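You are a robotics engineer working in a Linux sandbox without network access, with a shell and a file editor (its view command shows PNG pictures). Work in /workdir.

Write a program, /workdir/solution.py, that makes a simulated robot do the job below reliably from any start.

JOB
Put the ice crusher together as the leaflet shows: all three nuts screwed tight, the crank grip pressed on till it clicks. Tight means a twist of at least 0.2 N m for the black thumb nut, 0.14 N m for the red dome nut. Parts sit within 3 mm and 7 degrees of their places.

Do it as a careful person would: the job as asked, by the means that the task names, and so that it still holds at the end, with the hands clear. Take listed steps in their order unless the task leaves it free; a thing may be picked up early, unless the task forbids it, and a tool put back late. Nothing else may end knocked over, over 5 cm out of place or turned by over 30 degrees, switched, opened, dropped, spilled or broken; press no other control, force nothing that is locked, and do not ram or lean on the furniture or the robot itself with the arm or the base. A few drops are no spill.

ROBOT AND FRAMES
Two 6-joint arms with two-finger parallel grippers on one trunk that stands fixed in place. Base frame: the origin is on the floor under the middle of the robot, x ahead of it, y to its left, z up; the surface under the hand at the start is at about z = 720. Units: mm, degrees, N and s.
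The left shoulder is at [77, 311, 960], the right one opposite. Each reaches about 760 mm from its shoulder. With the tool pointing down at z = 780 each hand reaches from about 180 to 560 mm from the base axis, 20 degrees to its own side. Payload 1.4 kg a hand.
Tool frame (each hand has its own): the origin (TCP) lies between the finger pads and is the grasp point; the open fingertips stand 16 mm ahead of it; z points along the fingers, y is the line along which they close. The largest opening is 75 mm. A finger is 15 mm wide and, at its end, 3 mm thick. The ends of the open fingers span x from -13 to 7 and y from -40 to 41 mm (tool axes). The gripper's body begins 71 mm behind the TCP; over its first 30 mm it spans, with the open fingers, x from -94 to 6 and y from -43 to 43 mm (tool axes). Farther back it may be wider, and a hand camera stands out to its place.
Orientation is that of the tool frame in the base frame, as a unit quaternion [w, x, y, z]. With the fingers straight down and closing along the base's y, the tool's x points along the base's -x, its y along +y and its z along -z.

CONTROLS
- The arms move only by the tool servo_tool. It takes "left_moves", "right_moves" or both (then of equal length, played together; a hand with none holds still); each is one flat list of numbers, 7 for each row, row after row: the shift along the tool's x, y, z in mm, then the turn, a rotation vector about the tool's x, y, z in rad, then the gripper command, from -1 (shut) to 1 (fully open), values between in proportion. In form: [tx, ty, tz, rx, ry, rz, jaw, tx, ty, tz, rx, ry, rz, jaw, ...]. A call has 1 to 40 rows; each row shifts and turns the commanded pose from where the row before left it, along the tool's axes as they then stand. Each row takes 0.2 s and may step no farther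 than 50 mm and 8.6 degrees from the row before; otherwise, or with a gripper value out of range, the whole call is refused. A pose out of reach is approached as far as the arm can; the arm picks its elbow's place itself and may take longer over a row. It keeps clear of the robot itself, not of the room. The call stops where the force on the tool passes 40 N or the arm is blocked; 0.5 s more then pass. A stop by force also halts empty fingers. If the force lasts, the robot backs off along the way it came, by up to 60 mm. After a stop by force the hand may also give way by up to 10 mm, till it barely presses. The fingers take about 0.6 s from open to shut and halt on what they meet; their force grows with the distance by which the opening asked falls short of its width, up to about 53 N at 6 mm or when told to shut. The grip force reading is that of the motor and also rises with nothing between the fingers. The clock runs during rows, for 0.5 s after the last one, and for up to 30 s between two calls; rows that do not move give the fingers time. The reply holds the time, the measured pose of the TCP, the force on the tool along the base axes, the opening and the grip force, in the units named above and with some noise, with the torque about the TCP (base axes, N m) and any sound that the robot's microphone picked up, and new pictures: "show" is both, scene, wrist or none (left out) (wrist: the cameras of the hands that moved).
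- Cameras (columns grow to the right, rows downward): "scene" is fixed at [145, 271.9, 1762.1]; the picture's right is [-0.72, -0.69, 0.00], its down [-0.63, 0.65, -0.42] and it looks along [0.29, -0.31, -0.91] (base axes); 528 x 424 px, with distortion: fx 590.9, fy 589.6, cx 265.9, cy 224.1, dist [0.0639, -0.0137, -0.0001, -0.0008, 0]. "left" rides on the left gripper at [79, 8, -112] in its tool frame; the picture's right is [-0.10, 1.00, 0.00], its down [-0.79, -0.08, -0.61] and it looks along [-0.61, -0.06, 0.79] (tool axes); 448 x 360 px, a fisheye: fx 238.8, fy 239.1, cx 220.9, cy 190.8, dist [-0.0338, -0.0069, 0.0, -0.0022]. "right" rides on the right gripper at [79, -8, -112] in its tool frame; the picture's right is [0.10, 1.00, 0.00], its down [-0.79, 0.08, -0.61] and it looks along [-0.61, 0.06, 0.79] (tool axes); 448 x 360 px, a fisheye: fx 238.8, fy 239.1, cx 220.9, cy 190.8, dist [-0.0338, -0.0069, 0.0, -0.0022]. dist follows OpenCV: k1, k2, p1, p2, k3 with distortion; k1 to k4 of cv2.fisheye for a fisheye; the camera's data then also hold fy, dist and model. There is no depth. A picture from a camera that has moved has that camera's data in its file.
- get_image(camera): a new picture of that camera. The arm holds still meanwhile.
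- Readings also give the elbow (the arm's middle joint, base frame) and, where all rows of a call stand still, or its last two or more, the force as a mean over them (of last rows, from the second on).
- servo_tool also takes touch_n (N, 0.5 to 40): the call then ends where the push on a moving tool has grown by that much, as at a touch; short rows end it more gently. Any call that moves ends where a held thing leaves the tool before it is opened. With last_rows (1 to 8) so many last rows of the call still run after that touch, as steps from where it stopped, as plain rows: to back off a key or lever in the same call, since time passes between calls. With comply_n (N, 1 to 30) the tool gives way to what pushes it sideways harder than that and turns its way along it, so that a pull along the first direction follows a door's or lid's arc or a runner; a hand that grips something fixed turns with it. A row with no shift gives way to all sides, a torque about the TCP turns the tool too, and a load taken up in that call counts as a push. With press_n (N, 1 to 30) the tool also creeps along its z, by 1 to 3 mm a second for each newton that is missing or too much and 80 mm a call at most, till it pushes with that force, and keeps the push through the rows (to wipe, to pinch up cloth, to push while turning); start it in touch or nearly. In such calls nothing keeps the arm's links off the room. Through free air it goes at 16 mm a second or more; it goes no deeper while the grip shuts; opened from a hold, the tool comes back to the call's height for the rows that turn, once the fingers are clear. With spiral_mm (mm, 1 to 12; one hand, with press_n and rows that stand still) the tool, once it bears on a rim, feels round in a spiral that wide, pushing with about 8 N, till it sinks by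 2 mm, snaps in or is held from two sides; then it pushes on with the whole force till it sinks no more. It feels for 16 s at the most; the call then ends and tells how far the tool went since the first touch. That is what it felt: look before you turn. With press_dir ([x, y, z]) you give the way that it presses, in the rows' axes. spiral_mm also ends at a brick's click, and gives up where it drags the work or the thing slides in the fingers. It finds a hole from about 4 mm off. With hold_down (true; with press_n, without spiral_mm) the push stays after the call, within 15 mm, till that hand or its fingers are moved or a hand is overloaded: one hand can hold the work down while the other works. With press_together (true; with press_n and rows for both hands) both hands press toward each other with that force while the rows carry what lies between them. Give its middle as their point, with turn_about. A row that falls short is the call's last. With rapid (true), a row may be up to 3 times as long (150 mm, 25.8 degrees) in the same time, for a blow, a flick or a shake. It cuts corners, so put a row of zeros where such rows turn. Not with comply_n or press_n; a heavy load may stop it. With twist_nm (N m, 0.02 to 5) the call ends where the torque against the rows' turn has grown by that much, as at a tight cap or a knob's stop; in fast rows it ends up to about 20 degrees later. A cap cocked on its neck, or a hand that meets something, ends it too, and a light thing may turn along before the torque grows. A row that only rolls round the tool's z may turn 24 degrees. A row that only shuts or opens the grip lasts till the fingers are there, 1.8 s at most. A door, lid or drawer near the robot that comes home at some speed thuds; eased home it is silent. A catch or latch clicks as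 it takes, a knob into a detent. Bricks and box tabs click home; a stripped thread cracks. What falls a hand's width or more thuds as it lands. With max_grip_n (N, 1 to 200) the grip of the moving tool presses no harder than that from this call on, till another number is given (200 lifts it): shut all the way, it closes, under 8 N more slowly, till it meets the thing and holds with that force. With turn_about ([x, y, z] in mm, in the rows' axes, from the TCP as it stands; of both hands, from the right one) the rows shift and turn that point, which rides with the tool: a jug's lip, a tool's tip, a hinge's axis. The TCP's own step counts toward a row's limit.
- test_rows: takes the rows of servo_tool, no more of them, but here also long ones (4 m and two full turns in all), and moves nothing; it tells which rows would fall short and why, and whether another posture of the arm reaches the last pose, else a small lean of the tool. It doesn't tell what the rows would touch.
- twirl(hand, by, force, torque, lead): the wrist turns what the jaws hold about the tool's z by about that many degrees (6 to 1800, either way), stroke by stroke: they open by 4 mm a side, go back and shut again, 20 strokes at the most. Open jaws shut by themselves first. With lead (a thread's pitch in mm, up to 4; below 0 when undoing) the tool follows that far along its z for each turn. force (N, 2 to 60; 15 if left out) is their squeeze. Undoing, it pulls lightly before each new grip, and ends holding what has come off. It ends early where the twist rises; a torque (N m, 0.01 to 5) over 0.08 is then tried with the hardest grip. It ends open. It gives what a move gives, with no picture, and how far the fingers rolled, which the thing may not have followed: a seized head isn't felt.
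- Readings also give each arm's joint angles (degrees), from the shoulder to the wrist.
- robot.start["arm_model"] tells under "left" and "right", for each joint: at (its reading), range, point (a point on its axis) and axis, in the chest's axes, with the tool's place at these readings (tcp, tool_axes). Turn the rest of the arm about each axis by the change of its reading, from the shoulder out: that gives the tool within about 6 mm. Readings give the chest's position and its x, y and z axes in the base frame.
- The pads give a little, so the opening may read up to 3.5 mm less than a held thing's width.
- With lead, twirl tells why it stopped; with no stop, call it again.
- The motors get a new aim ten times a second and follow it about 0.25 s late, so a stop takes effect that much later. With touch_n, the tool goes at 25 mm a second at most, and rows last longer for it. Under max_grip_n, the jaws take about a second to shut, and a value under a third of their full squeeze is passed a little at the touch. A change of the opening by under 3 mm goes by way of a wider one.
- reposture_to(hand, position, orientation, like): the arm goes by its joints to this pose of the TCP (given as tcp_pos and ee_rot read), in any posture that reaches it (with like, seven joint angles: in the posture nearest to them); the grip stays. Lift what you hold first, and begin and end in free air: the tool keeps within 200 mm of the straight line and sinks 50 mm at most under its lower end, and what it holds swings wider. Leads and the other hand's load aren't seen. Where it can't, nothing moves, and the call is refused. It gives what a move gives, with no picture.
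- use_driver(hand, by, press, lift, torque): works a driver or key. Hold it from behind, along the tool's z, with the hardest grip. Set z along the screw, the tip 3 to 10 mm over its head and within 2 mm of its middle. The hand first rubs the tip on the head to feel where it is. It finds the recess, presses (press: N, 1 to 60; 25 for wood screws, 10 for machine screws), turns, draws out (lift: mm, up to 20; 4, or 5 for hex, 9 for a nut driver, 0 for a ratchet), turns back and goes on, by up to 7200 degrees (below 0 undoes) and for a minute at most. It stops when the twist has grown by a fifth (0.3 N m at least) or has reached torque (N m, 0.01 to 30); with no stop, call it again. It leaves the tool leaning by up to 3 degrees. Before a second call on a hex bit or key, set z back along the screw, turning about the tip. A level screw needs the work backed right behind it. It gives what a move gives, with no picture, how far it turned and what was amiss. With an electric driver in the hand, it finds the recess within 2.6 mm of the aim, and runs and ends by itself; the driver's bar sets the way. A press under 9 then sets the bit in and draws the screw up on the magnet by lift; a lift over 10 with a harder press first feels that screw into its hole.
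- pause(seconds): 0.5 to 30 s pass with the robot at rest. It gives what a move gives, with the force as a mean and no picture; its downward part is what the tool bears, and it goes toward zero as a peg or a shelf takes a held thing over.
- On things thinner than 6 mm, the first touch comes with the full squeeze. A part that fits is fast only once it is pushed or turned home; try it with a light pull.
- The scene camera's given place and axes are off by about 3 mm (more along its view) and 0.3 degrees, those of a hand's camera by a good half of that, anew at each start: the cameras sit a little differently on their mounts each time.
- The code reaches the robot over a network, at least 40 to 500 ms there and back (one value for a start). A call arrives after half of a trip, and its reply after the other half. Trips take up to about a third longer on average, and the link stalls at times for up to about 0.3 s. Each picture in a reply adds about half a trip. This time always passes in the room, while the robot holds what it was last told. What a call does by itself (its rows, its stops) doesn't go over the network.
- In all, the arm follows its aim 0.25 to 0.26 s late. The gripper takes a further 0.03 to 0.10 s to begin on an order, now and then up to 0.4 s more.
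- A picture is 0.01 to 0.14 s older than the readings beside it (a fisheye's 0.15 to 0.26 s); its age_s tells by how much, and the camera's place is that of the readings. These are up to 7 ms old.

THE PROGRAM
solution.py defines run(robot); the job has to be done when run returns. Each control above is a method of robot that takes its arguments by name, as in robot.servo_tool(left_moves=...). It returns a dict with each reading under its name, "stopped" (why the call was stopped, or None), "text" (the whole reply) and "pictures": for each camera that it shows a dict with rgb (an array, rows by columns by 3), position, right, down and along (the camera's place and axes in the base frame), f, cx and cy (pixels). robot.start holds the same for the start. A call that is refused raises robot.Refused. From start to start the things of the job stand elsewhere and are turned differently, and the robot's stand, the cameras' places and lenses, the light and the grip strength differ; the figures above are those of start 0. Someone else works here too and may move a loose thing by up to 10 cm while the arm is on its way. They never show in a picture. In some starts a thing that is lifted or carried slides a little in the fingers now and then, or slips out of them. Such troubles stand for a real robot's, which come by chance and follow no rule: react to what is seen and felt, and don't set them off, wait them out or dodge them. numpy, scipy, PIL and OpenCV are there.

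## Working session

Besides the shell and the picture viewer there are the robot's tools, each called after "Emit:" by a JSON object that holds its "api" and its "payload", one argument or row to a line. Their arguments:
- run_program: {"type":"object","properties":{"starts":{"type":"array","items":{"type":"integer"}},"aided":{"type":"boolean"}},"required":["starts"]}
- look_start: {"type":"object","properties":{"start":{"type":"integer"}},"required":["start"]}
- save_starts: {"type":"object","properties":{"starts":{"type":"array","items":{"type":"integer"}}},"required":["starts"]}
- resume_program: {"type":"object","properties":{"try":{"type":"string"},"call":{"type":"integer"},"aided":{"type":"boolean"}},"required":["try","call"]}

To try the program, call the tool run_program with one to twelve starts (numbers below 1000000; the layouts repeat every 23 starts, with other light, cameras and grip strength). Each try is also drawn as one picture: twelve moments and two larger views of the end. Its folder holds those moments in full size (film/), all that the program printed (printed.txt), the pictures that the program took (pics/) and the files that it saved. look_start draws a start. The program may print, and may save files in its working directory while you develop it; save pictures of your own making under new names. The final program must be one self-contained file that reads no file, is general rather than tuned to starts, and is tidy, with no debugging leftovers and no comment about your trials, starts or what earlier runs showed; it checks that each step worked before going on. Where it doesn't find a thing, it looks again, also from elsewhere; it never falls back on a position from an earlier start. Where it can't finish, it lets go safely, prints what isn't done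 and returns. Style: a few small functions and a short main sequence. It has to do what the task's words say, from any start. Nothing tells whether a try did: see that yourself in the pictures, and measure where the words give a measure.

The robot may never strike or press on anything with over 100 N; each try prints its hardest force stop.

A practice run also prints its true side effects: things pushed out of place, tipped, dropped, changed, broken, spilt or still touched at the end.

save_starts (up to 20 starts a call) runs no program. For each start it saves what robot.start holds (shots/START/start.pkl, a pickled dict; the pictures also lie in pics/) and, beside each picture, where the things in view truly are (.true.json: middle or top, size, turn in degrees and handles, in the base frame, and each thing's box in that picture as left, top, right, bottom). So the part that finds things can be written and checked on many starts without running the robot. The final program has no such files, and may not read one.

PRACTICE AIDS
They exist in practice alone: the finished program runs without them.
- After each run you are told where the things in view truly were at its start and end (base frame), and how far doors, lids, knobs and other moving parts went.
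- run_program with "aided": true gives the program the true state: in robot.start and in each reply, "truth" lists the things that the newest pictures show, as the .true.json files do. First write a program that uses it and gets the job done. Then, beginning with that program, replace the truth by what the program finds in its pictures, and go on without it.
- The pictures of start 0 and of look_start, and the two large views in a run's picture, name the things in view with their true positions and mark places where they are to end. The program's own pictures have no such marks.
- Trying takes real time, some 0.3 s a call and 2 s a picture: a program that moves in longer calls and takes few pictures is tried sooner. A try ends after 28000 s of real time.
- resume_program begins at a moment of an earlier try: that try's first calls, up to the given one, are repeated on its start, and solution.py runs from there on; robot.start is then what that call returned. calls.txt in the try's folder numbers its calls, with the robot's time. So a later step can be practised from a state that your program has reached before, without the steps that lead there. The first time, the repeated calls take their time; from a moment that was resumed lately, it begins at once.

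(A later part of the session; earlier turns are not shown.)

```bash
cd /workdir; cat src/70_hands*
```

```text
# ---------------------------------------------------------------- taking parts and laying them down

SURE = .16                              # the least support for a thing that is really there


def glance(bench, arm, part, least=SURE):
    """Measures a part's pose afresh; a poor view leaves it as it was."""
    view = bench.look(arm, part)
    found = support([view], part)
    if found < least:
        raise Setback(f'the {part.name} is not where it should be')
    if found < SURE:
        part.local = part.belief
    elif part.parent is None:
        bench.lay(part, part.T, view.camera.T[:3, 3])


def holds(arm, part):
    width = span(part, inv(part.T) @ arm.hand.T)
    return max(width - 6, .3) < arm.width < width + 4


def grasp(bench, arm, part, pinch, lift):
    """Comes down from so high and pinches a part."""
    bench.handled, arm.pinch, least = part, pinch, SURE / (1 + len(bench.mishaps) / 2)
    arm.set_jaw(Chooser(bench, part).opening(arm, part, pinch)[1])
    bench.visit(arm, withdrawn(part.T @ pinch, lift))
    glance(bench, arm, part, least)
    arm.go(withdrawn(part.T @ pinch, 14), within=2.5)
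    glance(bench, arm, part, least * .4)
    arm.go(part.T @ pinch, 6, within=2)
    arm.open_to(0)
    if not holds(arm, part):
        raise Setback(f'the fingers missed the {part.name}')


def take(bench, arm, part, pinch):
    """Pinches a part and lifts it."""
    lift = HOVER if part.parent is None else KINDS[part.name].clear + 20
    grasp(bench, arm, part, pinch, lift)
    miss, flat = to_twist(inv(arm.hand.T) @ part.T @ pinch), part.name == 'crank' and pinch[0, 3] < PIN / 2
    for axis in [np.cross([0, 1, 0], pinch[2, :3]), pinch[2, :3]][:1 + flat]:       # the pads centre it and square it up
        miss[1], miss[3:] = 0, miss[3:] - axis * (axis @ miss[3:])
    part.put(from_twist(miss) @ inv(pinch), arm.hand, firmness(1.5, 1.5, 1.5, .6, .6, .7 if flat else 3))
    arm.load, below = part, arm.hand.T
    lifted = arm.go(withdrawn(below, lift)) and holds(arm, part)
    if not lifted or support([bench.look(arm, part)], part) < SURE * .7:
        if holds(arm, part):
            arm.go(below, 6, free=False)
        part.put(part.T)
        let_go(arm, lift)
        raise Setback(f'the {part.name} did not come up')


def let_go(arm, up):
    """Opens the fingers and draws them away."""
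    arm.open_to(arm.width + 16)
    arm.load = None
    arm.go(withdrawn(arm.hand.T, up))


def set_down(bench, arm, T):
    """Lays the held part down where it touches the table with the hand at T."""
    part = arm.load
    bench.travel(arm, raised(T, 30))
    bench.look(arm, part)
    skin = moved(T @ part.local, part.skin)
    T = raised(T, (bench.ground(skin) - skin[:, 2]).max())
    arm.go(raised(T, 6), within=3)
    arm.go(T, 3, free=False)
    bench.lay(part, settled(part, part.T))
    let_go(arm, HOVER)
    part.info = firmness(5, 5, 1, 1, 1, 8)
    glance(bench, arm, part)


def put_aside(bench, arm):
    """Sets the held part down, as upright as may be, where there is room."""
    part, rests = arm.load, Rests(bench, arm.load)
    for tilt, spot in itertools.product((0, 90, 180), rests.spots):
        cost, T = min(rests.ways(arm, inv(part.local), spot, tilt), key=lambda way: way[0], default=(np.inf, None))
        if cost < 8:
            return set_down(bench, arm, T)
    raise Setback(f'there is no room to lay the {part.name} down')


def rake(bench, part):
    """Pushes a part with the shut fingers: nearer if it is beyond reach, over if it stands on its edge."""
    plan, bench.handled = choose_rake(bench, part), part
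    if not plan:
        raise Setback(f'no hand can take the {part.name}')
    arm, T, stroke = plan
    bench.park(arm)
    arm.set_jaw(0)
    bench.visit(arm, shift(*summit(part) + 22 * UP) @ T)
    glance(bench, arm, part)
    arm.go(shift(*summit(part) + 10 * UP) @ T, 6, within=2)
    arm.go(shift(*summit(part)) @ T, 3, free=False)
    arm.go(shift(*summit(part) + stroke) @ T, 3, free=False)
    arm.go(raised(arm.hand.T, 35))
    part.put(shift(*stroke) @ part.T)
    search(bench, part)


def relocate(bench, part, goals=()):
    """Brings a part to a handier place, and nearer to upright if it has fallen."""
    plan = None if on_its_edge(part) else choose_detour(bench, part, goals)
    if not plan:
        return rake(bench, part)
    fallen = tilt_of(part.T) > 45
    take(bench, plan[0], part, plan[1])
    set_down(bench, plan[0], plan[2])
    if fallen:
        search(bench, part)


def clear_away(bench, parts, zones):
    """Lays some parts down outside some zones, each given by its points."""
    bench.kept_free = zones
    for part in parts:
        relocate(bench, part)
    bench.kept_free = []


def fetch(bench, part, goals):
    """Gets a part into a hand, by way of the table if it must be turned or passed over; gives the hand and the goal."""
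    for _ in range(5):
        plan = choose(bench, part, goals)
        if plan:
            take(bench, plan[0], part, plan[1])
            return plan[0], plan[2]
        other = None if on_its_edge(part) or grasps(bench, part) else hindrance(bench, part)
        if other:
            clear_away(bench, [other], [part.T[:3, 3] + tube('hole', 0, 170, 0, 1).skin(20)])
        else:
            relocate(bench, part, goals)
    raise Setback(f'no hand can take the {part.name} to its place')


# ---------------------------------------------------------------- fitting parts

PUSH, CANT = 2.2, 4
LANDINGS = ((3, 0), (5.5, 0), (3, 1.5), (3, -1.5), (0, 0), (5.5, 2.5), (5.5, -2.5), (8, 0))      # how far short and aside
MOUTHS = {'housing': [(-STUD, 0, 22), (STUD, 0, 22)], 'hopper': [(-STUD, 0, 0), (STUD, 0, 0)]}
LEAD_INS = {'lid': 10.2, 'crank': 9.8}                  # these first pass over a thinner tip that is so long
SLACKS = {'lid': (1.3, 2.3), 'crank': (4.5, 5)}         # how high and how tilted a seated part may seem


class Fitting:
    """A held part on its way to its seat."""

    def __init__(self, bench, arm, seat):
        self.bench, self.arm, self.part, self.seat = bench, arm, arm.load, seat
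        self.kind, self.mouths = KINDS[self.part.name], np.array(MOUTHS.get(self.part.name, [(0, 0, 0)]), float)
        self.entry, self.rim = self.kind.entry + LEAD_INS.get(self.part.name, 0), -np.inf

    def over(self, rise):
        """The hand's pose with the part so far over its seat."""
        return raised(self.seat.T, rise) @ inv(self.part.local)

    def holes(self):
        return moved(self.part.T, self.mouths)

    def misses(self):
        """From the part's holes to where they belong."""
        return moved(self.seat.T, self.mouths) - self.holes()

    def rise(self):
        return -self.misses()[:, 2].min()

    def astray(self):
        return np.hypot(*self.misses()[:, :2].T).max()

    def depth(self):
        """How far the part has surely sunk: by the pictures, or by the readings since it bore on the rim."""
        return max(self.entry - self.rise() - 2, self.rim - forward(self.arm.q)[2, 3])

    def look(self):
        view = watch(self.bench, self.arm, self.seat, self.part)
        if not holds(self.arm, self.part) or support([view], self.part) < SURE * .7:
            raise Setback(f'the {self.part.name} has slipped')

    def approach(self):
        self.bench.travel(self.arm, self.over(self.kind.clear + 22))
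        self.look()
        if self.kind.clear > self.entry + 14:
            self.arm.go(self.over(self.kind.clear + 10), 8, within=2)

    def hover(self):
        self.arm.go(self.over(self.entry + 6), 8, within=2)
        self.arm.anchor()
        self.look()

    def land(self, offset):
        """Sets the part down on the rim, with its holes so far from their places."""
        for _ in range(5):
            drift = self.arm.slopes(self.holes()) @ self.arm.shoulder_step(self.entry - self.rise())
            by = self.misses() + offset - drift
            if np.hypot(*by[:, :2].T).max() > .7:
                self.arm.nudge(self.holes(), by)
        self.arm.lean(self.rise() - self.entry, PUSH)
        if abs(self.rise() - self.entry) < 3.5:
            self.rim = max(self.rim, forward(self.arm.q)[2, 3])

    def sunk(self):
        """Whether the part has gone on; if it seems so, it must also go deeper."""
        if self.depth() > 1.2:
            self.arm.lean(min(self.rise() - self.kind.release, 5), PUSH + 1)
        near = 5 if self.part.radius < 20 else 7
        return self.astray() < near and self.depth() > min(.55 * (self.entry - self.kind.release), 4)

    def scan(self, short, aside, pace=3, sway=2.3):
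        """A picture tells little about distance: so the part lands short, and is rubbed onward till it drops."""
        arm, step = self.arm, np.zeros(6)
        way = unit(unit((self.part.T - arm.camera.T)[:3, 3] * [1, 1, 0]) + spin(2, arm.q[0])[:3, 0])
        self.land(aside * np.cross(UP, way) - short * way)
        step[[1, 3, 4]] = np.linalg.solve(arm.slopes(self.holes()).mean(0)[:, [1, 3, 4]], pace * way)
        aim = arm.pushing(PUSH) + [0, 0, 0, np.sign(step[3]) * arm.friction[3] / 2, 0, 0]
        for k in range(8):
            if self.sunk():
                return True
            if k == 7 or self.astray() > 10 or self.misses().mean(0) @ way < -max(short, 3.5):
                break
            arm.rub(aim + k * step, aim + (k + 1) * step, (-1) ** k * np.array([0, sway, len(self.mouths) - 1]))
        arm.hoist(self.entry + 4 - self.rise())
        return False

    def enter(self, play=0):
        """Sets the part on whatever it meets next, with which it has so much play."""
        for short, aside in LANDINGS:
            self.hover()
            if self.scan(short - play, aside):
                return
        raise Setback(f'the {self.part.name} does not go on')

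    def lead_in(self):
        if self.entry > self.kind.entry:
            self.enter(3)
            self.entry, self.rim = self.kind.entry, -np.inf

    def swing(self, local):
        """Turns the seat, and the part with it about its own foot."""
        rise, self.seat.local, self.rim = self.rise(), local, -np.inf
        poses = glide(self.part.T, raised(self.seat.T, rise), 4)
        self.arm.follow([self.arm.model.joints_for(T @ inv(self.part.local)) for T in poses], free=False)

    def lower(self):
        """Slides the part straight down from where it has gone on."""
        arm, part = self.arm, self.part
        part.put(inv(arm.hand.T) @ shift(*self.misses().mean(0)[:2]) @ part.T, arm.hand, part.info)
        for _ in range(4):
            arm.go(self.over(self.kind.release - 2), 5, free=False)
            if self.rise() < self.kind.release + 2.5:
                break
            self.bed_in(2, 2.3)

    def bed_in(self, *sways):
        """Pushes the part down while the wrist sways, so that it slips off any rim that it rests on."""
        self.arm.rub(*[self.arm.pushing(PUSH + 1)] * 2, (*sways, 0))

    def release(self, rise=0):
        """Lets go, and checks that the part then sits so far over its seat."""
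        self.part.put(raised(self.seat.local, rise), self.seat.parent, SEATED)
        let_go(self.arm, max(50, self.kind.clear - self.kind.release + 15))
        check_seat(self.bench, self.arm, self.part, self.seat, rise)


def swivelled(turn):
    """The crank's pose on the rotor; it droops a little."""
    return shift(z=KINDS['crank'].seat) @ spin(2, turn) @ spin(1, 2.3)


def watch(bench, arm, seat, part):
    """Measures the assembly under a seat, and the part that belongs there."""
    stand = bench.part('stand')
    view = bench.look(arm, *seat.parent.chain(), part)
    if support([view], *[b for b in bench.parts if stand in b.chain()]) < SURE:
        raise Setback('the stand is not where it should be')
    stand.belief = stand.local
    if seat.parent.info is SWIVELS:
        seat.parent.belief = swivelled(heading(seat.parent.local[:2, 0]))
    return view


def find_hanging(bench, views, part, seat):
    """Notes where a part hangs that has not reached its seat, or that it is lost; a big one may lie well askew."""
    heights, finds = np.arange(0, KINDS[part.name].entry + 3, 6), []
    for k in range(len(heights) + 44 * (part.radius > 40)):
        start = raised(seat.local, heights[k % len(heights)]) if k < 32 else max(finds, key=lambda find: find[0])[1]
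        stray = bench.random.normal(0, (6, 6, 0, 7, 7, 20)) * (k >= len(heights))
        part.put(start @ from_twist(stray), seat.parent, firmness(3, 3, 3, 5, 5, 6))
        sweep(views, part, [part])
        fit(views, [part], [part], (6, 3, 2))
        finds.append((support(views, part), part.local))
    found, local = max(finds, key=lambda find: find[0])
    if found < max(.8 * KINDS[part.name].shows, 1.4 * SURE):
        return part.put(seat.T)
    part.put(local, seat.parent, LEANING)
    if part.name == 'crank':
        seat.local = shift(*seat.local[:3, 3]) @ spin(2, heading(local[:2, 0]))


def check_seat(bench, arm, part, seat, rise=0, play=0):
    """Makes sure that a part sits so far over its seat, give or take some play."""
    crank, views, (slack, tilt) = part.name == 'crank', [], SLACKS.get(part.name, (2.2, 5))
    for attempt in range(arm is None, 3):
        if attempt:
            arm, T = choose_view(bench, moved(seat.T, part.middle * 1.6 * UP), [arm] if arm else bench.arms, attempt - 1)
            bench.visit(arm, T)
        part.put(raised(seat.local, rise) @ spin(1, 4 * crank), seat.parent, firmness(.7, .7, 3, 2, 2, 3 + 4 * crank))
        view = watch(bench, arm, seat, part)
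        off = to_twist(inv(part.belief) @ part.local)
        if support([view], part) > KINDS[part.name].shows and abs(off[2]) < slack + play and np.hypot(*off[3:5]) < tilt:
            return part.put(turned(part.belief, off[5]), seat.parent, SWIVELS if crank else SEATED)
        views.append(view.freeze(arm, bench.chest))
    find_hanging(bench, views[-2:], part, seat)
    raise Setback(f'the {part.name} does not sit right')


def insert(fitting):
    fitting.lead_in()
    fitting.enter()
    fitting.lower()
    if fitting.part.name == 'lid':
        fitting.bed_in(2, 2.3)
        fitting.bed_in(-2, 2.3)
    if fitting.part.name in MOUTHS and fitting.rise() > 5:
        raise Setback(f'the {fitting.part.name} has missed the studs')


def hexagon_fit(view, centre):
    """For each heading from 0 to 59 degrees: how well the near rim of the rotor's hexagon shows with a flat that way."""
    angles = heading(view.camera.T[:3, 3] - centre) + np.arange(-75, 76, 5)
    radii = 6 / np.cos(wrap(angles - np.arange(60)[:, None], 60) * DEG)
    rim = centre + np.stack([radii * np.cos(angles * DEG), radii * np.sin(angles * DEG), 0 * radii], -1)
    down = unit((view.project(rim - UP) - view.project(rim)).mean((0, 1)))
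    slips = np.mgrid[-1.5:1.6:.5, -1:1.1:.5].reshape(2, -1).T @ [down, down[::-1] * [1, -1]]
    pixels, light = view.project(rim) + slips[:, None, None], np.log(view.rgb.mean(2) + 10)
    return (lookup(light, pixels - .7 * down) - lookup(light, pixels + .7 * down)).mean(2).max(0)


def read_hexagon(bench, seat):
    """Finds out from two sides how the rotor is turned."""
    rotor, fits = seat.parent, 0
    for skip in range(2):
        arm, T = choose_view(bench, moved(rotor.T, 98 * UP), bench.arms, skip, (35, 55, 80))
        bench.visit(arm, T)
        fits = fits + hexagon_fit(watch(bench, arm, seat, bench.part('lid')), moved(rotor.T, 98 * UP))
    rotor.put(rotor.belief @ spin(2, fits.argmax() - heading(rotor.T[:2, 0])), rotor.parent, SEATED)


def engage(fitting):
    """Sets the crank on the rotor's hexagon, with its near side hanging a little to catch, and turns it along the stand."""
    arm, seat, crank, chooser = fitting.arm, fitting.seat, fitting.part, Chooser(fitting.bench, fitting.part)
    straight, goal, cant = seat.local, seat.T, from_twist(np.r_[0, 0, 0, -CANT * crank.local[1, :3]])
    for trial, aside in ((0, 0), (0, 1.5), (6, -1.5), (-6, 0), (0, -1.5), (11, 0), (-11, 1.5)):
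        turn = chooser.meshing(arm, crank, goal, arm.pinch, trial)[1]
        fitting.swing(straight @ spin(2, turn) @ cant)
        fitting.lead_in()
        fitting.hover()
        if fitting.scan(6.5, aside, 2.1, 3):
            for local in straight @ spin(2, turn), straight:
                fitting.swing(local)
                fitting.lower()
            return fitting.bed_in(1, 1.2)
    raise Setback('the crank does not go on')


def press(fitting):
    """Pushes the grip down till it has clicked."""
    arm = fitting.arm
    fitting.enter(2.5)
    fitting.lower()
    for force in range(6, 22, 3):
        if not arm.clicked and fitting.rise() > -5:
            arm.bear(force)
    arm.bear(0)
    if not arm.clicked:
        raise Setback('the grip does not click')


def read_crank(bench):
    """The crank swivels at a touch: finds out where it points, and gives its angle to the stand."""
    crank = bench.part('crank')
    hub, riders = Body('seat', local=swivelled(0), parent=crank.parent), [b for b in bench.parts if crank in b.chain()]
    for skip in range(5):
        arm, T = choose_view(bench, hub.T[:3, 3] + 15 * UP, bench.arms, skip, (90, 130))
        bench.visit(arm, T)
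        view, finds = watch(bench, arm, hub, crank), []
        for turn in range(0, 360, 8):
            crank.put(swivelled(turn), crank.parent, firmness(.3, .3, .3, .3, 1.5, 6))
            fit([view], [crank], riders, (4, 2))
            finds.append(((evidence([view], *riders) - .25).sum(), heading(crank.local[:2, 0])))
        edges, turn = max(finds)
        crank.put(swivelled(turn), crank.parent, SWIVELS)
        if edges > 7 + max(other for other, at in finds if abs(wrap(at - turn)) > 12):
            return wrap(heading(crank.T[:2, 0]) - heading(bench.part('stand').T[:2, 0]), 180)
    raise Setback('the crank does not show')


def align(bench, grip, seat):
    """Turns the crank by its grip till it lies along the stand."""
    crank = seat.parent
    for slack in (2.5, 2.5, 3, 3.5, 4, 4.5):
        askew = read_crank(bench)
        if abs(askew) < slack:
            return
        arc = [turned(crank.T, -a) @ grip.local for a in np.linspace(0, np.clip(askew, -40, 40), 14)]
        plan = choose(bench, grip, arc[-1:])
        if not plan:
            break
        arm, pinch, _ = plan
        grasp(bench, arm, grip, pinch, HOVER)
        arm.follow([arm.model.joints_for(T @ pinch) for T in arc[1:]], free=False)
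        arm.go(arc[-1] @ pinch, 3, within=1.5, free=False)
        crank.put(swivelled(heading((inv(crank.parent.T) @ arc[-1] @ inv(grip.local))[:2, 0])), crank.parent, SWIVELS)
        let_go(arm, 50)
        check_seat(bench, arm, grip, seat)
    raise Setback('the crank does not lie along the stand')


# ---------------------------------------------------------------- screwing

TIGHT = {'nut': .34, 'dome': .24}       # N m beyond the joints' friction, with a margin


class Screwing:
    """A hand that turns a nut down its thread, stroke by stroke."""

    def __init__(self, bench, nut, seat):
        self.bench, self.nut, self.seat, self.idle = bench, nut, seat, [.08]
        plan = choose_strokes(bench, nut, shift(*seat.T[:3, 3]))
        if not plan:
            raise Setback(f'no hand can turn the {nut.name}')
        self.arm, self.pinch, self.first, self.last = plan
        self.opening = KINDS[nut.name].width + 12

    def hold(self, angle, rise=0):
        return shift(*self.seat.T[:2, 3], self.nut.T[2, 3] + rise) @ spin(2, angle) @ self.pinch

    def swing(self, start, end, rise, **options):
        angles = np.linspace(start, end, int(abs(end - start) / 7.5) + 2)[1:]
        return self.arm.follow([self.arm.model.joints_for(self.hold(a, rise)) for a in angles], **options)

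    def measure(self):
        self.nut.put(shift(*self.seat.local[:2, 3], self.nut.local[2, 3]), self.seat.parent, firmness(.5, .5, 1.5, 1, 1, 3))
        if support([watch(self.bench, self.arm, self.seat, self.nut)], self.nut) < SURE * .7:
            self.nut.put(self.nut.T)
            raise Setback(f'the {self.nut.name} has come off')
        self.nut.local[2, 3] = np.clip(self.nut.local[2, 3], self.seat.local[2, 3], self.seat.local[2, 3] + 8)

    def reach(self):
        self.arm.set_jaw(self.opening)
        self.bench.visit(self.arm, self.hold(self.first, 30))
        self.measure()

    def grip(self, force):
        self.arm.go(self.hold(self.first, 1.5), 6, within=2)
        self.arm.open_to(0, force)

    def go_back(self):
        """Lets go and swings to where a stroke begins."""
        self.arm.open_to(self.opening)
        turn = heading((self.arm.hand.T @ inv(self.pinch))[:2, 0])
        middle = (self.first + self.last) / 2
        self.swing(middle + wrap(turn - middle), self.first, 2)
        self.arm.anchor()

    def stroke(self):
        """A light stroke; tells whether the nut ran free all the way."""
        self.grip(15)
        free = self.swing(self.first, self.last, 0, free=False, twist_nm=.12)
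        self.idle += [self.arm.twist] * free
        return free

    def wring(self):
        """A slow and firm stroke; tells whether the nut got tight."""
        self.grip(40)
        wanted = TIGHT[self.nut.name] + np.clip(np.median(self.idle), 0, .2)
        for angle in np.arange(self.first - 4, max(self.last, self.first - 90), -4):
            self.arm.follow([self.arm.model.joints_for(self.hold(angle, 1))], free=False)
            if self.arm.twist > wanted:
                self.arm.send([self.arm.q])
                return True
        return False

    def run(self):
        self.reach()
        for count in range(1, int(4500 / (self.first - self.last))):
            free = self.stroke()
            self.go_back()
            if not free:
                if self.wring():
                    let_go(self.arm, 50)
                    return check_seat(self.bench, self.arm, self.nut, self.seat)
                self.go_back()
            if count % 3 == 0 or not free:
                self.measure()
        raise Setback(f'the {self.nut.name} does not get tight')
```

```bash
cd /workdir; cat src/20_parts* src/40_arm*
```

```text
# ---------------------------------------------------------------- the parts, each with its foot at the origin

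TABLE, BOARD = 720, 729                 # heights
STUD, PIN = 78.2, 62.4                  # from the shaft to a stud and to the crank's pin
SIDES = (-1, 1)


def hole(radius, top, at=(0, 0)):
    return tube('hole', 0, radius, top - 1, top + .05, at)


def bore(radius, top=1):
    """A hole that shows from below too."""
    return tube('hole', 0, radius, -.05, top + .05)


def wings(look, low, high):
    return [solid for s in SIDES for solid in (box(look, (32 * s, 91.3 * s), (-12, 12), (low, high)),
                                               hole(3.3, high, (s * STUD, 0)))]


def post(x):
    return [tube('steel', 0, 9, 13, 111.7, (x, 0)), tube('steel', 0, 2.8, 111.7, 133, (x, 0)),
            tube('thread', 0, 2.8, 133, 146.5, (x, 0))]


SHAPES = {
    'board': [box('mat', (-298, 298), (-147.5, 147.5), (0, 9))],
    'leaflet': [Hull('paper', [(x, y, z) for x in (-210, 210) for y, z in ((-96, 0), (38, 265), (60, 0))])],
    'stand': [box('red', (-99.3, 99.3), (-59.3, 59.3), (0, 14.5)), tube('black', 27, 29.5, 14.5, 21.6),
              *post(-STUD), *post(STUD)],
    'cup': [Lathe('steel', [(0, 0), (25, 0), (28.9, 68.3), (25.7, 68.3), (22, 3), (0, 3)]), hole(22, 3)],
    'housing': [tube('red', 29.8, 34.1, 0, 33.8), tube('red', 0, 10, 0, 6), box('red', (-31, 31), (-4, 4), (0, 5.5)),
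                tube('steel', 0, 4, 6, 116), tube('thread', 0, 3, 116, 125.5), *wings('red', 22, 33.8)],
    'bush': [tube('brass', 0, 10, 0, 11.7), bore(4, 11.7)],
    'ring': [tube('steel', 23.3, 29.4, 0, 39)],
    'rotor': [Lathe('dull', [(0, 0), (16, 0), (16, 20), (9.5, 27), (9.6, 86), (0, 86)]), tube('steel', 0, 9.6, 86, 87.5),
              tube('steel', 0, 7.3, 87.5, 97.7), bore(4.1, 97.7)],
    'hopper': [Lathe('white', [(30.3, 0), (34, 0), (34, 11.2), (42.7, 35.4), (42.7, 49.5), (39, 49.5), (39, 35.4),
                               (30.3, 11.2), (30.3, 0)]), *wings('white', 0, 11.2)],
    'lid': [Lathe('blue', [(0, 0), (38, 0), (38, 4.7), (44, 4.7), (44, 8.6), (16.8, 8.6), (16.8, 23.7), (0, 23.7)]),
            hole(10.3, 23.7)],
    'crank': [tube('steel', 0, 12.4, 0, 9.8), prism('hole', 6, 13.2, (8.8, 9.85), phase=30),
              box('steel', (10, 70.8), (-6.5, 6.5), (0, 9)), tube('steel', 0, 2.6, 9, 21, (PIN, 0))],
    'nut': [tube('black', 0, 7.4, 0, 4), tube('black', 0, 12.5, 4, 14.6), bore(3.1, 14.6)],
    'dome': [Lathe('red', [(0, 0), (12.2, 0), (12.2, 14.8), (8.1, 18.3), (0, 20)]), bore(3.1)],
    'grip': [Lathe('black', [(0, 0), (7.4, 0), (7.4, 11), (11.1, 19.3), (11.1, 31), (6, 33.3), (0, 33.8)])],
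}

# weight; the pinch's width, its distance from the axis and heights for the fingertips; the part beneath and the seat's
# height on it; heights over that seat at which the part first touches, clears all and is let go; and the share of its
# edges that must show when it is seated.
Kind = collections.namedtuple('Kind', 'weight width aside tips base seat entry clear release shows')
KINDS = {
    'stand': Kind(0, 18, 0, (45, 70), None, 0, 0, 0, 0, 0),
    'cup': Kind(1.3, 57, 0, (48,), 'stand', 16, 5.6, 8, 0, .33),
    'housing': Kind(2.9, 8, 0, (62, 78), 'stand', 90, 34.5, 35, 0, .24),
    'bush': Kind(.3, 20, 0, (1.5,), 'housing', 6, 120, 120, 52, .15),
    'ring': Kind(2.7, 59, 0, (26,), 'housing', 3.5, 30.5, 122, 12, .25),
    'rotor': Kind(2.6, 19, 0, (42, 58), 'housing', 18, 108, 108, 0, .17),
    'hopper': Kind(.8, 4, 41, (38,), 'stand', 124, 22.5, 92, 0, .42),
    'nut': Kind(.2, 25, 0, (2.5,), 'stand', 135.5, 11.3, 12, 6, .28),
    'lid': Kind(.5, 33.5, 0, (11,), 'rotor', 60, 22.8, 48, 0, .27),
    'crank': Kind(.6, 22.5, 0, (1,), 'rotor', 88, 9.7, 20, 0, .24),
    'dome': Kind(.2, 24.4, 0, (2.5,), 'housing', 116.5, 9.3, 10, 6.3, .22),
    'grip': Kind(.1, 22, 0, (16,), 'crank', 10.5, 11.3, 12, 0, .3),
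}

WINGED = ('board', 'stand', 'housing', 'hopper', 'crank')           # the others are round

# The leaflet's order, with each seat's place along the part beneath.
STEPS = (('cup', 0), ('housing', 0), ('bush', 0), ('ring', 0), ('rotor', 0), ('hopper', 0), ('nut', -STUD), ('nut', STUD),
         ('lid', 0), ('crank', 0), ('dome', 0), ('grip', PIN))


def finger(s):
    """The three convex pieces of a finger whose pad lies at y = 0."""
    tip = [(6.8, 0, 13.7), (6.8, 2.3, 13.7), (.4, 0, 15.8), (.4, 2.3, 15.8), (-8, 0, 12)]
    waist = [(-28.7, .4, -14), (-28.7, 2.4, -14), (6.8, 0, -12.8), (6.8, 7.2, -12.8)]
    knee = [(-44, 1.8, -31), (-44, 6, -31), (-44, 1.8, -70), (-44, 24.3, -70), (-44, 20, -51.6)]
    front = [(8.7, 21, -51.6), (8.7, 24.3, -70), (8.7, 2, -70)]
    heel = [(-94, 2, -57), (-94, 2, -70), (-94, 20, -70), (-94, 20, -60)]
    return [Hull('hand', np.array(c) * [1, s, 1]) for c in (tip + waist, waist + knee + front, knee + heel)]


def hand_body(s):
    """Palm, motors and camera of the left (1) or right (-1) hand."""
    camera = [(x, 8 * s + y, z) for y in (-12, 12) for x, z in ((70, -119), (88, -105), (102, -123), (84, -138))]
    return [box('hand', (-96, 8), (-46, 46), (-86, -63)), prism('hand', 8, 64, (-170, -86), (-44, 0)),
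            box('hand', (-14, 85), (8 * s - 5, 8 * s + 5), (-138, -124)), Hull('hand', camera)]


# ---------------------------------------------------------------- the arms

LOWEST, HIGHEST = np.array([-130, -80, 28, -82, -80, -110.]), np.array([130, 112, 168, 83, 80, 110.])
JERK = np.array([.25, .3, .45, .3, .3, .3])          # the least that a stuck joint moves when it breaks loose
STIFF = np.array([1.4, 1.4, 1.4, .175, .175, .175])  # N m for each degree by which a joint trails its command
FOREARM, ELBOW_BEND = np.hypot(60, 245), np.arctan2(60, 245)


def forward(q):
    """The tool's pose in the shoulder's frame."""
    return (spin(2, q[0]) @ shift(20) @ spin(1, q[1]) @ shift(z=264) @ spin(1, q[2]) @ shift(-60, 0, 245)
            @ spin(1, q[3]) @ shift(z=74) @ spin(0, -q[4]) @ spin(2, q[5]) @ shift(44, 0, 166.35))


def backward(T):
    """The joint angles for a pose in the shoulder's frame; the elbow is straight if it is too far."""
    wrist = moved(T, np.array([-44, 0, -166.35]))
    M = spin(2, -heading(wrist)) @ T
    lean = np.arctan2(M[0, 2], M[2, 2]) % (2 * np.pi)
    r, z = np.hypot(*wrist[:2]) - 20 - 74 * np.sin(lean), wrist[2] - 74 * np.cos(lean)
    bend = np.arccos(np.clip((r * r + z * z - 264 ** 2 - FOREARM ** 2) / (2 * 264 * FOREARM), -1, 1))
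    upper = np.arctan2(r, z) - np.arctan2(FOREARM * np.sin(bend), 264 + FOREARM * np.cos(bend))
    return np.array([heading(wrist) * DEG, upper, bend + ELBOW_BEND, lean - upper - bend - ELBOW_BEND,
                     np.arcsin(np.clip(M[1, 2], -1, 1)), np.arctan2(M[1, 0], M[1, 1])]) / DEG


def fold_left(q):
    """How much farther the elbow may bend before the hand meets its own arm."""
    return np.interp(q[3], (0, 35, 55, 82), (174, 143, 134, 129)) + abs(q[5]) / 8 - q[2]


def leeway(q):
    """How far the joints are from their limits."""
    return min((q - LOWEST).min(), (HIGHEST - q).min(), fold_left(q))


def levers(q):
    """How the tool's position changes with each joint (mm a degree)."""
    return (np.array([forward(q + d)[:3, 3] for d in .1 * np.eye(6)]) - forward(q)[:3, 3]).T / .1


def strain(q):
    """How far each joint's command must lead for the hand to lift with 1 N."""
    return levers(q)[2] / (1000 * DEG) / STIFF


def aimed(yaw, pitch):
    """A tool that points down, with its fingers swung ahead by the pitch, toward the heading yaw."""
    return spin(2, yaw) @ spin(1, 180 - pitch)


class Kinematics:
    """Links an arm's readings to its true pose, and learns their errors from the pictures (a Kalman filter).

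    The errors: offsets of the joints, of the shoulder and of the tool, and a rest that fades as the arm moves on.
    """
    REST = np.array([1.5, 1.5, 1.5, .3, .3, .3])

    def __init__(self, sign):
        self.shoulder, self.error = shift(60, 300 * sign, 960), np.zeros(24)
        self.last = np.array([0, 35, 90, 45, 0, 0.])
        self.spread = np.diag(np.r_[1, 1, 1, 3, 2.5, 1.5, [12] * 3, [.7] * 3, [1.5] * 3, [.5] * 3, self.REST] ** 2)
        self.learn(self.last, self.shoulder @ forward(self.last), firmness(7, 7, 7, 99, 99, 99))

    def pose_at(self, q, error=None):
        e = self.error if error is None else error
        return self.shoulder @ from_twist(e[6:12]) @ forward(q + e[:6]) @ from_twist(e[12:18] + e[18:])

    def joints_for(self, T):
        return backward(self.ends[0] @ T @ self.ends[1]) - self.error[:6]

    def slopes(self, q):
        back = inv(self.pose_at(q))
        return np.array([to_twist(back @ self.pose_at(q, self.error + d)) for d in .01 * np.eye(24)]).T / .01

    def expect(self, q):
        """The true pose to expect at these joints, and how firmly."""
        keep = np.r_[np.ones(18), np.full(6, np.exp(-np.linalg.norm(q - self.last) / 30 - .1))]
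        self.error, self.last = self.error * keep, q
        self.spread = self.spread * np.outer(keep, keep) + np.diag((1 - keep ** 2) * np.tile(self.REST, 4) ** 2)
        J = self.slopes(q)
        return self.pose_at(q), np.linalg.inv(J @ self.spread @ J.T)

    def learn(self, q, T, gained):
        """Takes in the best guess of the true pose at these joints, and the information that a picture added."""
        J = self.slopes(q)
        cross = self.spread @ J.T
        for _ in range(2):
            self.error = self.error + cross @ np.linalg.solve(J @ cross, to_twist(inv(self.pose_at(q)) @ T))
        self.spread = self.spread - cross @ np.linalg.solve(np.eye(6) + gained @ J @ cross, gained) @ cross.T
        self.ends = inv(self.shoulder @ from_twist(self.error[6:12])), inv(from_twist(self.error[12:18] + self.error[18:]))


class Arm:
    """One arm with its gripper and camera; its moves make up for the joints' friction."""

    def __init__(self, robot, side):
        self.robot, self.side, self.sign = robot, side, 1 if side == 'left' else -1
        self.model, self.jaw, self.load, self.pinch, self.clicked = Kinematics(self.sign), 1, None, None, False
        self.hand, self.hulls = Body('hand'), hand_body(self.sign)
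        self.palm = Body('palm', [box('hand', (-94, 8), (-70, 70), (-100, -63))], parent=self.hand, gap=30)
        self.fingers = [Body('finger', finger(s), parent=self.hand, gap=30) for s in SIDES]
        self.friction, self.sag = np.array([.3, 1.15, .78, .75, .63, .45]), np.zeros(6)
        self.read(robot.start)
        mount = inv(self.model.shoulder @ forward(self.q)) @ camera_pose(robot.start['pictures'][side])
        self.camera = Body('camera', local=mount, parent=self.hand, info=firmness(2.5, 2.5, 2.5, .01, .01, .01))
        self.command = self.q

    def read(self, reply):
        """Takes in a reply's readings; the tool's position makes the rounded joint angles finer."""
        j, mirror = reply[self.side + '_joint angles'], -self.sign
        q = np.array([mirror * j[0], j[1], j[3], j[4], mirror * (90 - j[5]), mirror * j[6]])
        J, gap = levers(q), reply[self.side + '_tcp_pos'] - (self.model.shoulder @ forward(q))[:3, 3]
        self.q = q + J.T @ np.linalg.solve(J @ J.T + 8 * np.eye(3), gap)
        self.reply, self.width, self.twist = reply, reply[self.side + '_width'], reply[self.side + '_moment'][2]
        self.clicked |= any(sound in reply['text'].partition('heard')[2] for sound in ('snap', 'click'))
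        self.hand.put(self.model.pose_at(self.q))
        for s, body in zip(SIDES, self.fingers):
            body.local = shift(y=s * self.width / 2)

    def rows(self, commands):
        """The rows that take the commanded pose through these joint angles."""
        rows, here = [], forward(self.command)
        for there in map(forward, commands):
            step = to_twist(inv(here) @ there)
            count = int(max(np.linalg.norm(step[:3]) / 49, np.linalg.norm(step[3:]) / 8.5)) + 1
            for k in range(count):
                back = from_twist(step * -k / count)[:3, :3]
                rows.append([*back @ step[:3] / count, *step[3:] * DEG / count, self.jaw])
            here = there
        return np.array(rows)

    def send(self, commands, **options):
        """Plays joint commands; tells whether they ran to their end."""
        rows = self.rows(commands)
        for k in range(0, len(rows), 40):
            self.read(self.robot.servo_tool(**{self.side + '_moves': rows[k:k + 40].ravel().tolist()}, **options))
            if self.reply['stopped'] or 'out of reach' in self.reply['text']:
                self.command = self.q
                if self.load and 'left the tool' in self.reply['text']:
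                    raise Setback(f'the {self.load.name} has slipped out')
                return False
        self.command = commands[-1]
        return True

    def neutral(self, q):
        """The command that holds the joints at q with friction to spare on both sides."""
        return q + self.sag + (KINDS[self.load.name].weight * strain(q) if self.load else 0)

    def follow(self, path, rest=2, free=True, **options):
        """Moves through joint angles, one row each, with the command ahead of each joint by its friction."""
        commands, way, at, start = [], np.zeros(6), self.q, self.q
        for q in path:
            moves = abs(q - at) > .08
            way, at = np.where(moves, np.sign(q - at), way), np.where(moves, q, at)
            commands.append(self.neutral(at) + way * self.friction)
        done = self.send(commands + commands[-1:] * rest, **options)
        if done and free:
            short = np.clip(at - self.q, -.8, .8) * (way != 0)
            short = np.where(abs(self.q - start) > .15, short, way * np.maximum(abs(short) - JERK, 0))
            self.sag = np.clip(.95 * self.sag + .25 * short, -.7, .7)
            self.friction = np.clip(self.friction + .2 * way * short, .15, 1.8)
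        return done

    def line(self, T, pace):
        """Joint angles along the straight way to a pose, so many mm a row."""
        here = self.hand.T
        step = to_twist(inv(here) @ T)
        count = int(max(np.linalg.norm(step[:3]) / pace, np.linalg.norm(step[3:]) / 7)) + 1
        return [self.model.joints_for(here @ from_twist(step * k / count)) for k in range(1, count + 1)]

    def go(self, T, pace=12, within=np.inf, **options):
        """Moves straight to a pose, and corrects till the tool is within so many mm of it."""
        done = self.follow(self.line(T, pace), **options)
        for _ in range(3):
            if done and np.linalg.norm((inv(T) @ self.hand.T)[:3, 3]) > within:
                goal = self.model.joints_for(T)
                done = self.follow([np.where(abs(goal - self.q) > .6 * JERK, goal, self.q)])
        return done

    def slopes(self, points):
        """How points of the hand move with each joint (mm a degree)."""
        own, here = moved(inv(self.hand.T), points), self.model.pose_at(self.q)
        return np.stack([moved(self.model.pose_at(self.q + d) - here, own) for d in .1 * np.eye(6)], -1) / .1

    def nudge(self, points, by):
        """Shifts points of the hand sideways by the wrist alone, which spares them the jerks of the big joints."""
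        joints, step = [3, 4, 5][:len(points) + 1], np.zeros(6)
        J = self.slopes(points)[:, :2].reshape(-1, 6)
        step[joints] = np.linalg.lstsq(J[:, joints], by[:, :2].ravel(), rcond=None)[0].clip(-3, 3)
        step *= abs(step) > .11
        run_up = -.5 * np.sign(step) * (abs(step) < JERK)
        self.follow(self.q + np.vstack([run_up] * 3 * int(run_up.any()) + [np.linspace(run_up, step, 5)[1:]]))

    def shoulder_step(self, up):
        return np.array([0, up / levers(self.q)[2, 1], 0, 0, 0, 0])

    def hoist(self, up):
        """Lifts the hand by the shoulder alone."""
        self.follow(self.q + np.linspace(0, 1, 4)[1:, None] * self.shoulder_step(up), free=False)

    def pushing(self, push):
        """The command with which the hand pushes straight down on what it touches."""
        return self.neutral(self.q) - push * strain(self.q) + [0, self.friction[1] * (push > 0), 0, 0, 0, 0]

    def lean(self, drop, push):
        """Sinks by the shoulder alone by so many mm and then pushes down; friction holds the other joints."""
        start, slack = self.neutral(self.q), .7 * self.friction + [0, np.inf, 0, 0, 0, 0]
        goal = start + self.shoulder_step(-drop) + np.clip(self.pushing(push) - start, -slack, slack)
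        self.send([*np.linspace(start, goal, 4)[1:], *[goal] * 4])

    def bear(self, push):
        goal = self.pushing(push)
        self.send([*np.linspace(self.command, goal, 5)[1:], goal, goal])

    def rub(self, start, end, sways):
        """Creeps from one command to another while the three joints of the wrist sway by these angles."""
        waves = np.sin(np.outer(np.arange(1, 13), [0, 0, 0, 2, 3, 2]) * np.pi / 12)
        self.send(np.linspace(start, end, 12) + waves * [0, 0, 0, *sways])

    def haul(self, poses):
        """Drags something heavy through poses that lie 2 mm apart; the command gains whatever the arm lags."""
        for _ in range(20):
            k = np.argmin([np.linalg.norm((T - self.hand.T)[:3, 3]) for T in poses])
            if k >= len(poses) - 2 or np.linalg.norm(self.reply[self.side + '_contact_force']) > 30:
                break
            goal = self.command + self.model.joints_for(poses[min(k + 7, len(poses) - 1)]) - self.q
            self.send([*np.linspace(self.command, goal, 4)[1:], goal])
        self.send(np.linspace(self.command, self.neutral(self.q), 6)[1:])

    def anchor(self):
        """Gives the command afresh, since a stop or many rows leave it a little unknown."""
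        command = self.neutral(self.q)
        T = self.model.shoulder @ forward(command)
        turn = np.roll(Rotation.from_matrix(T[:3, :3]).as_quat(), 1)
        with contextlib.suppress(self.robot.Refused):
            self.read(self.robot.reposture_to(hand=self.side, position=T[:3, 3].tolist(), orientation=turn.tolist()))
            self.command = command

    def set_jaw(self, width):
        """The fingers go to this opening during the next move."""
        self.jaw = float(np.clip(width / 37.5 - 1, -1, 1))

    def open_to(self, width, force=200):
        self.set_jaw(width)
        self.send([self.command], max_grip_n=force)
```

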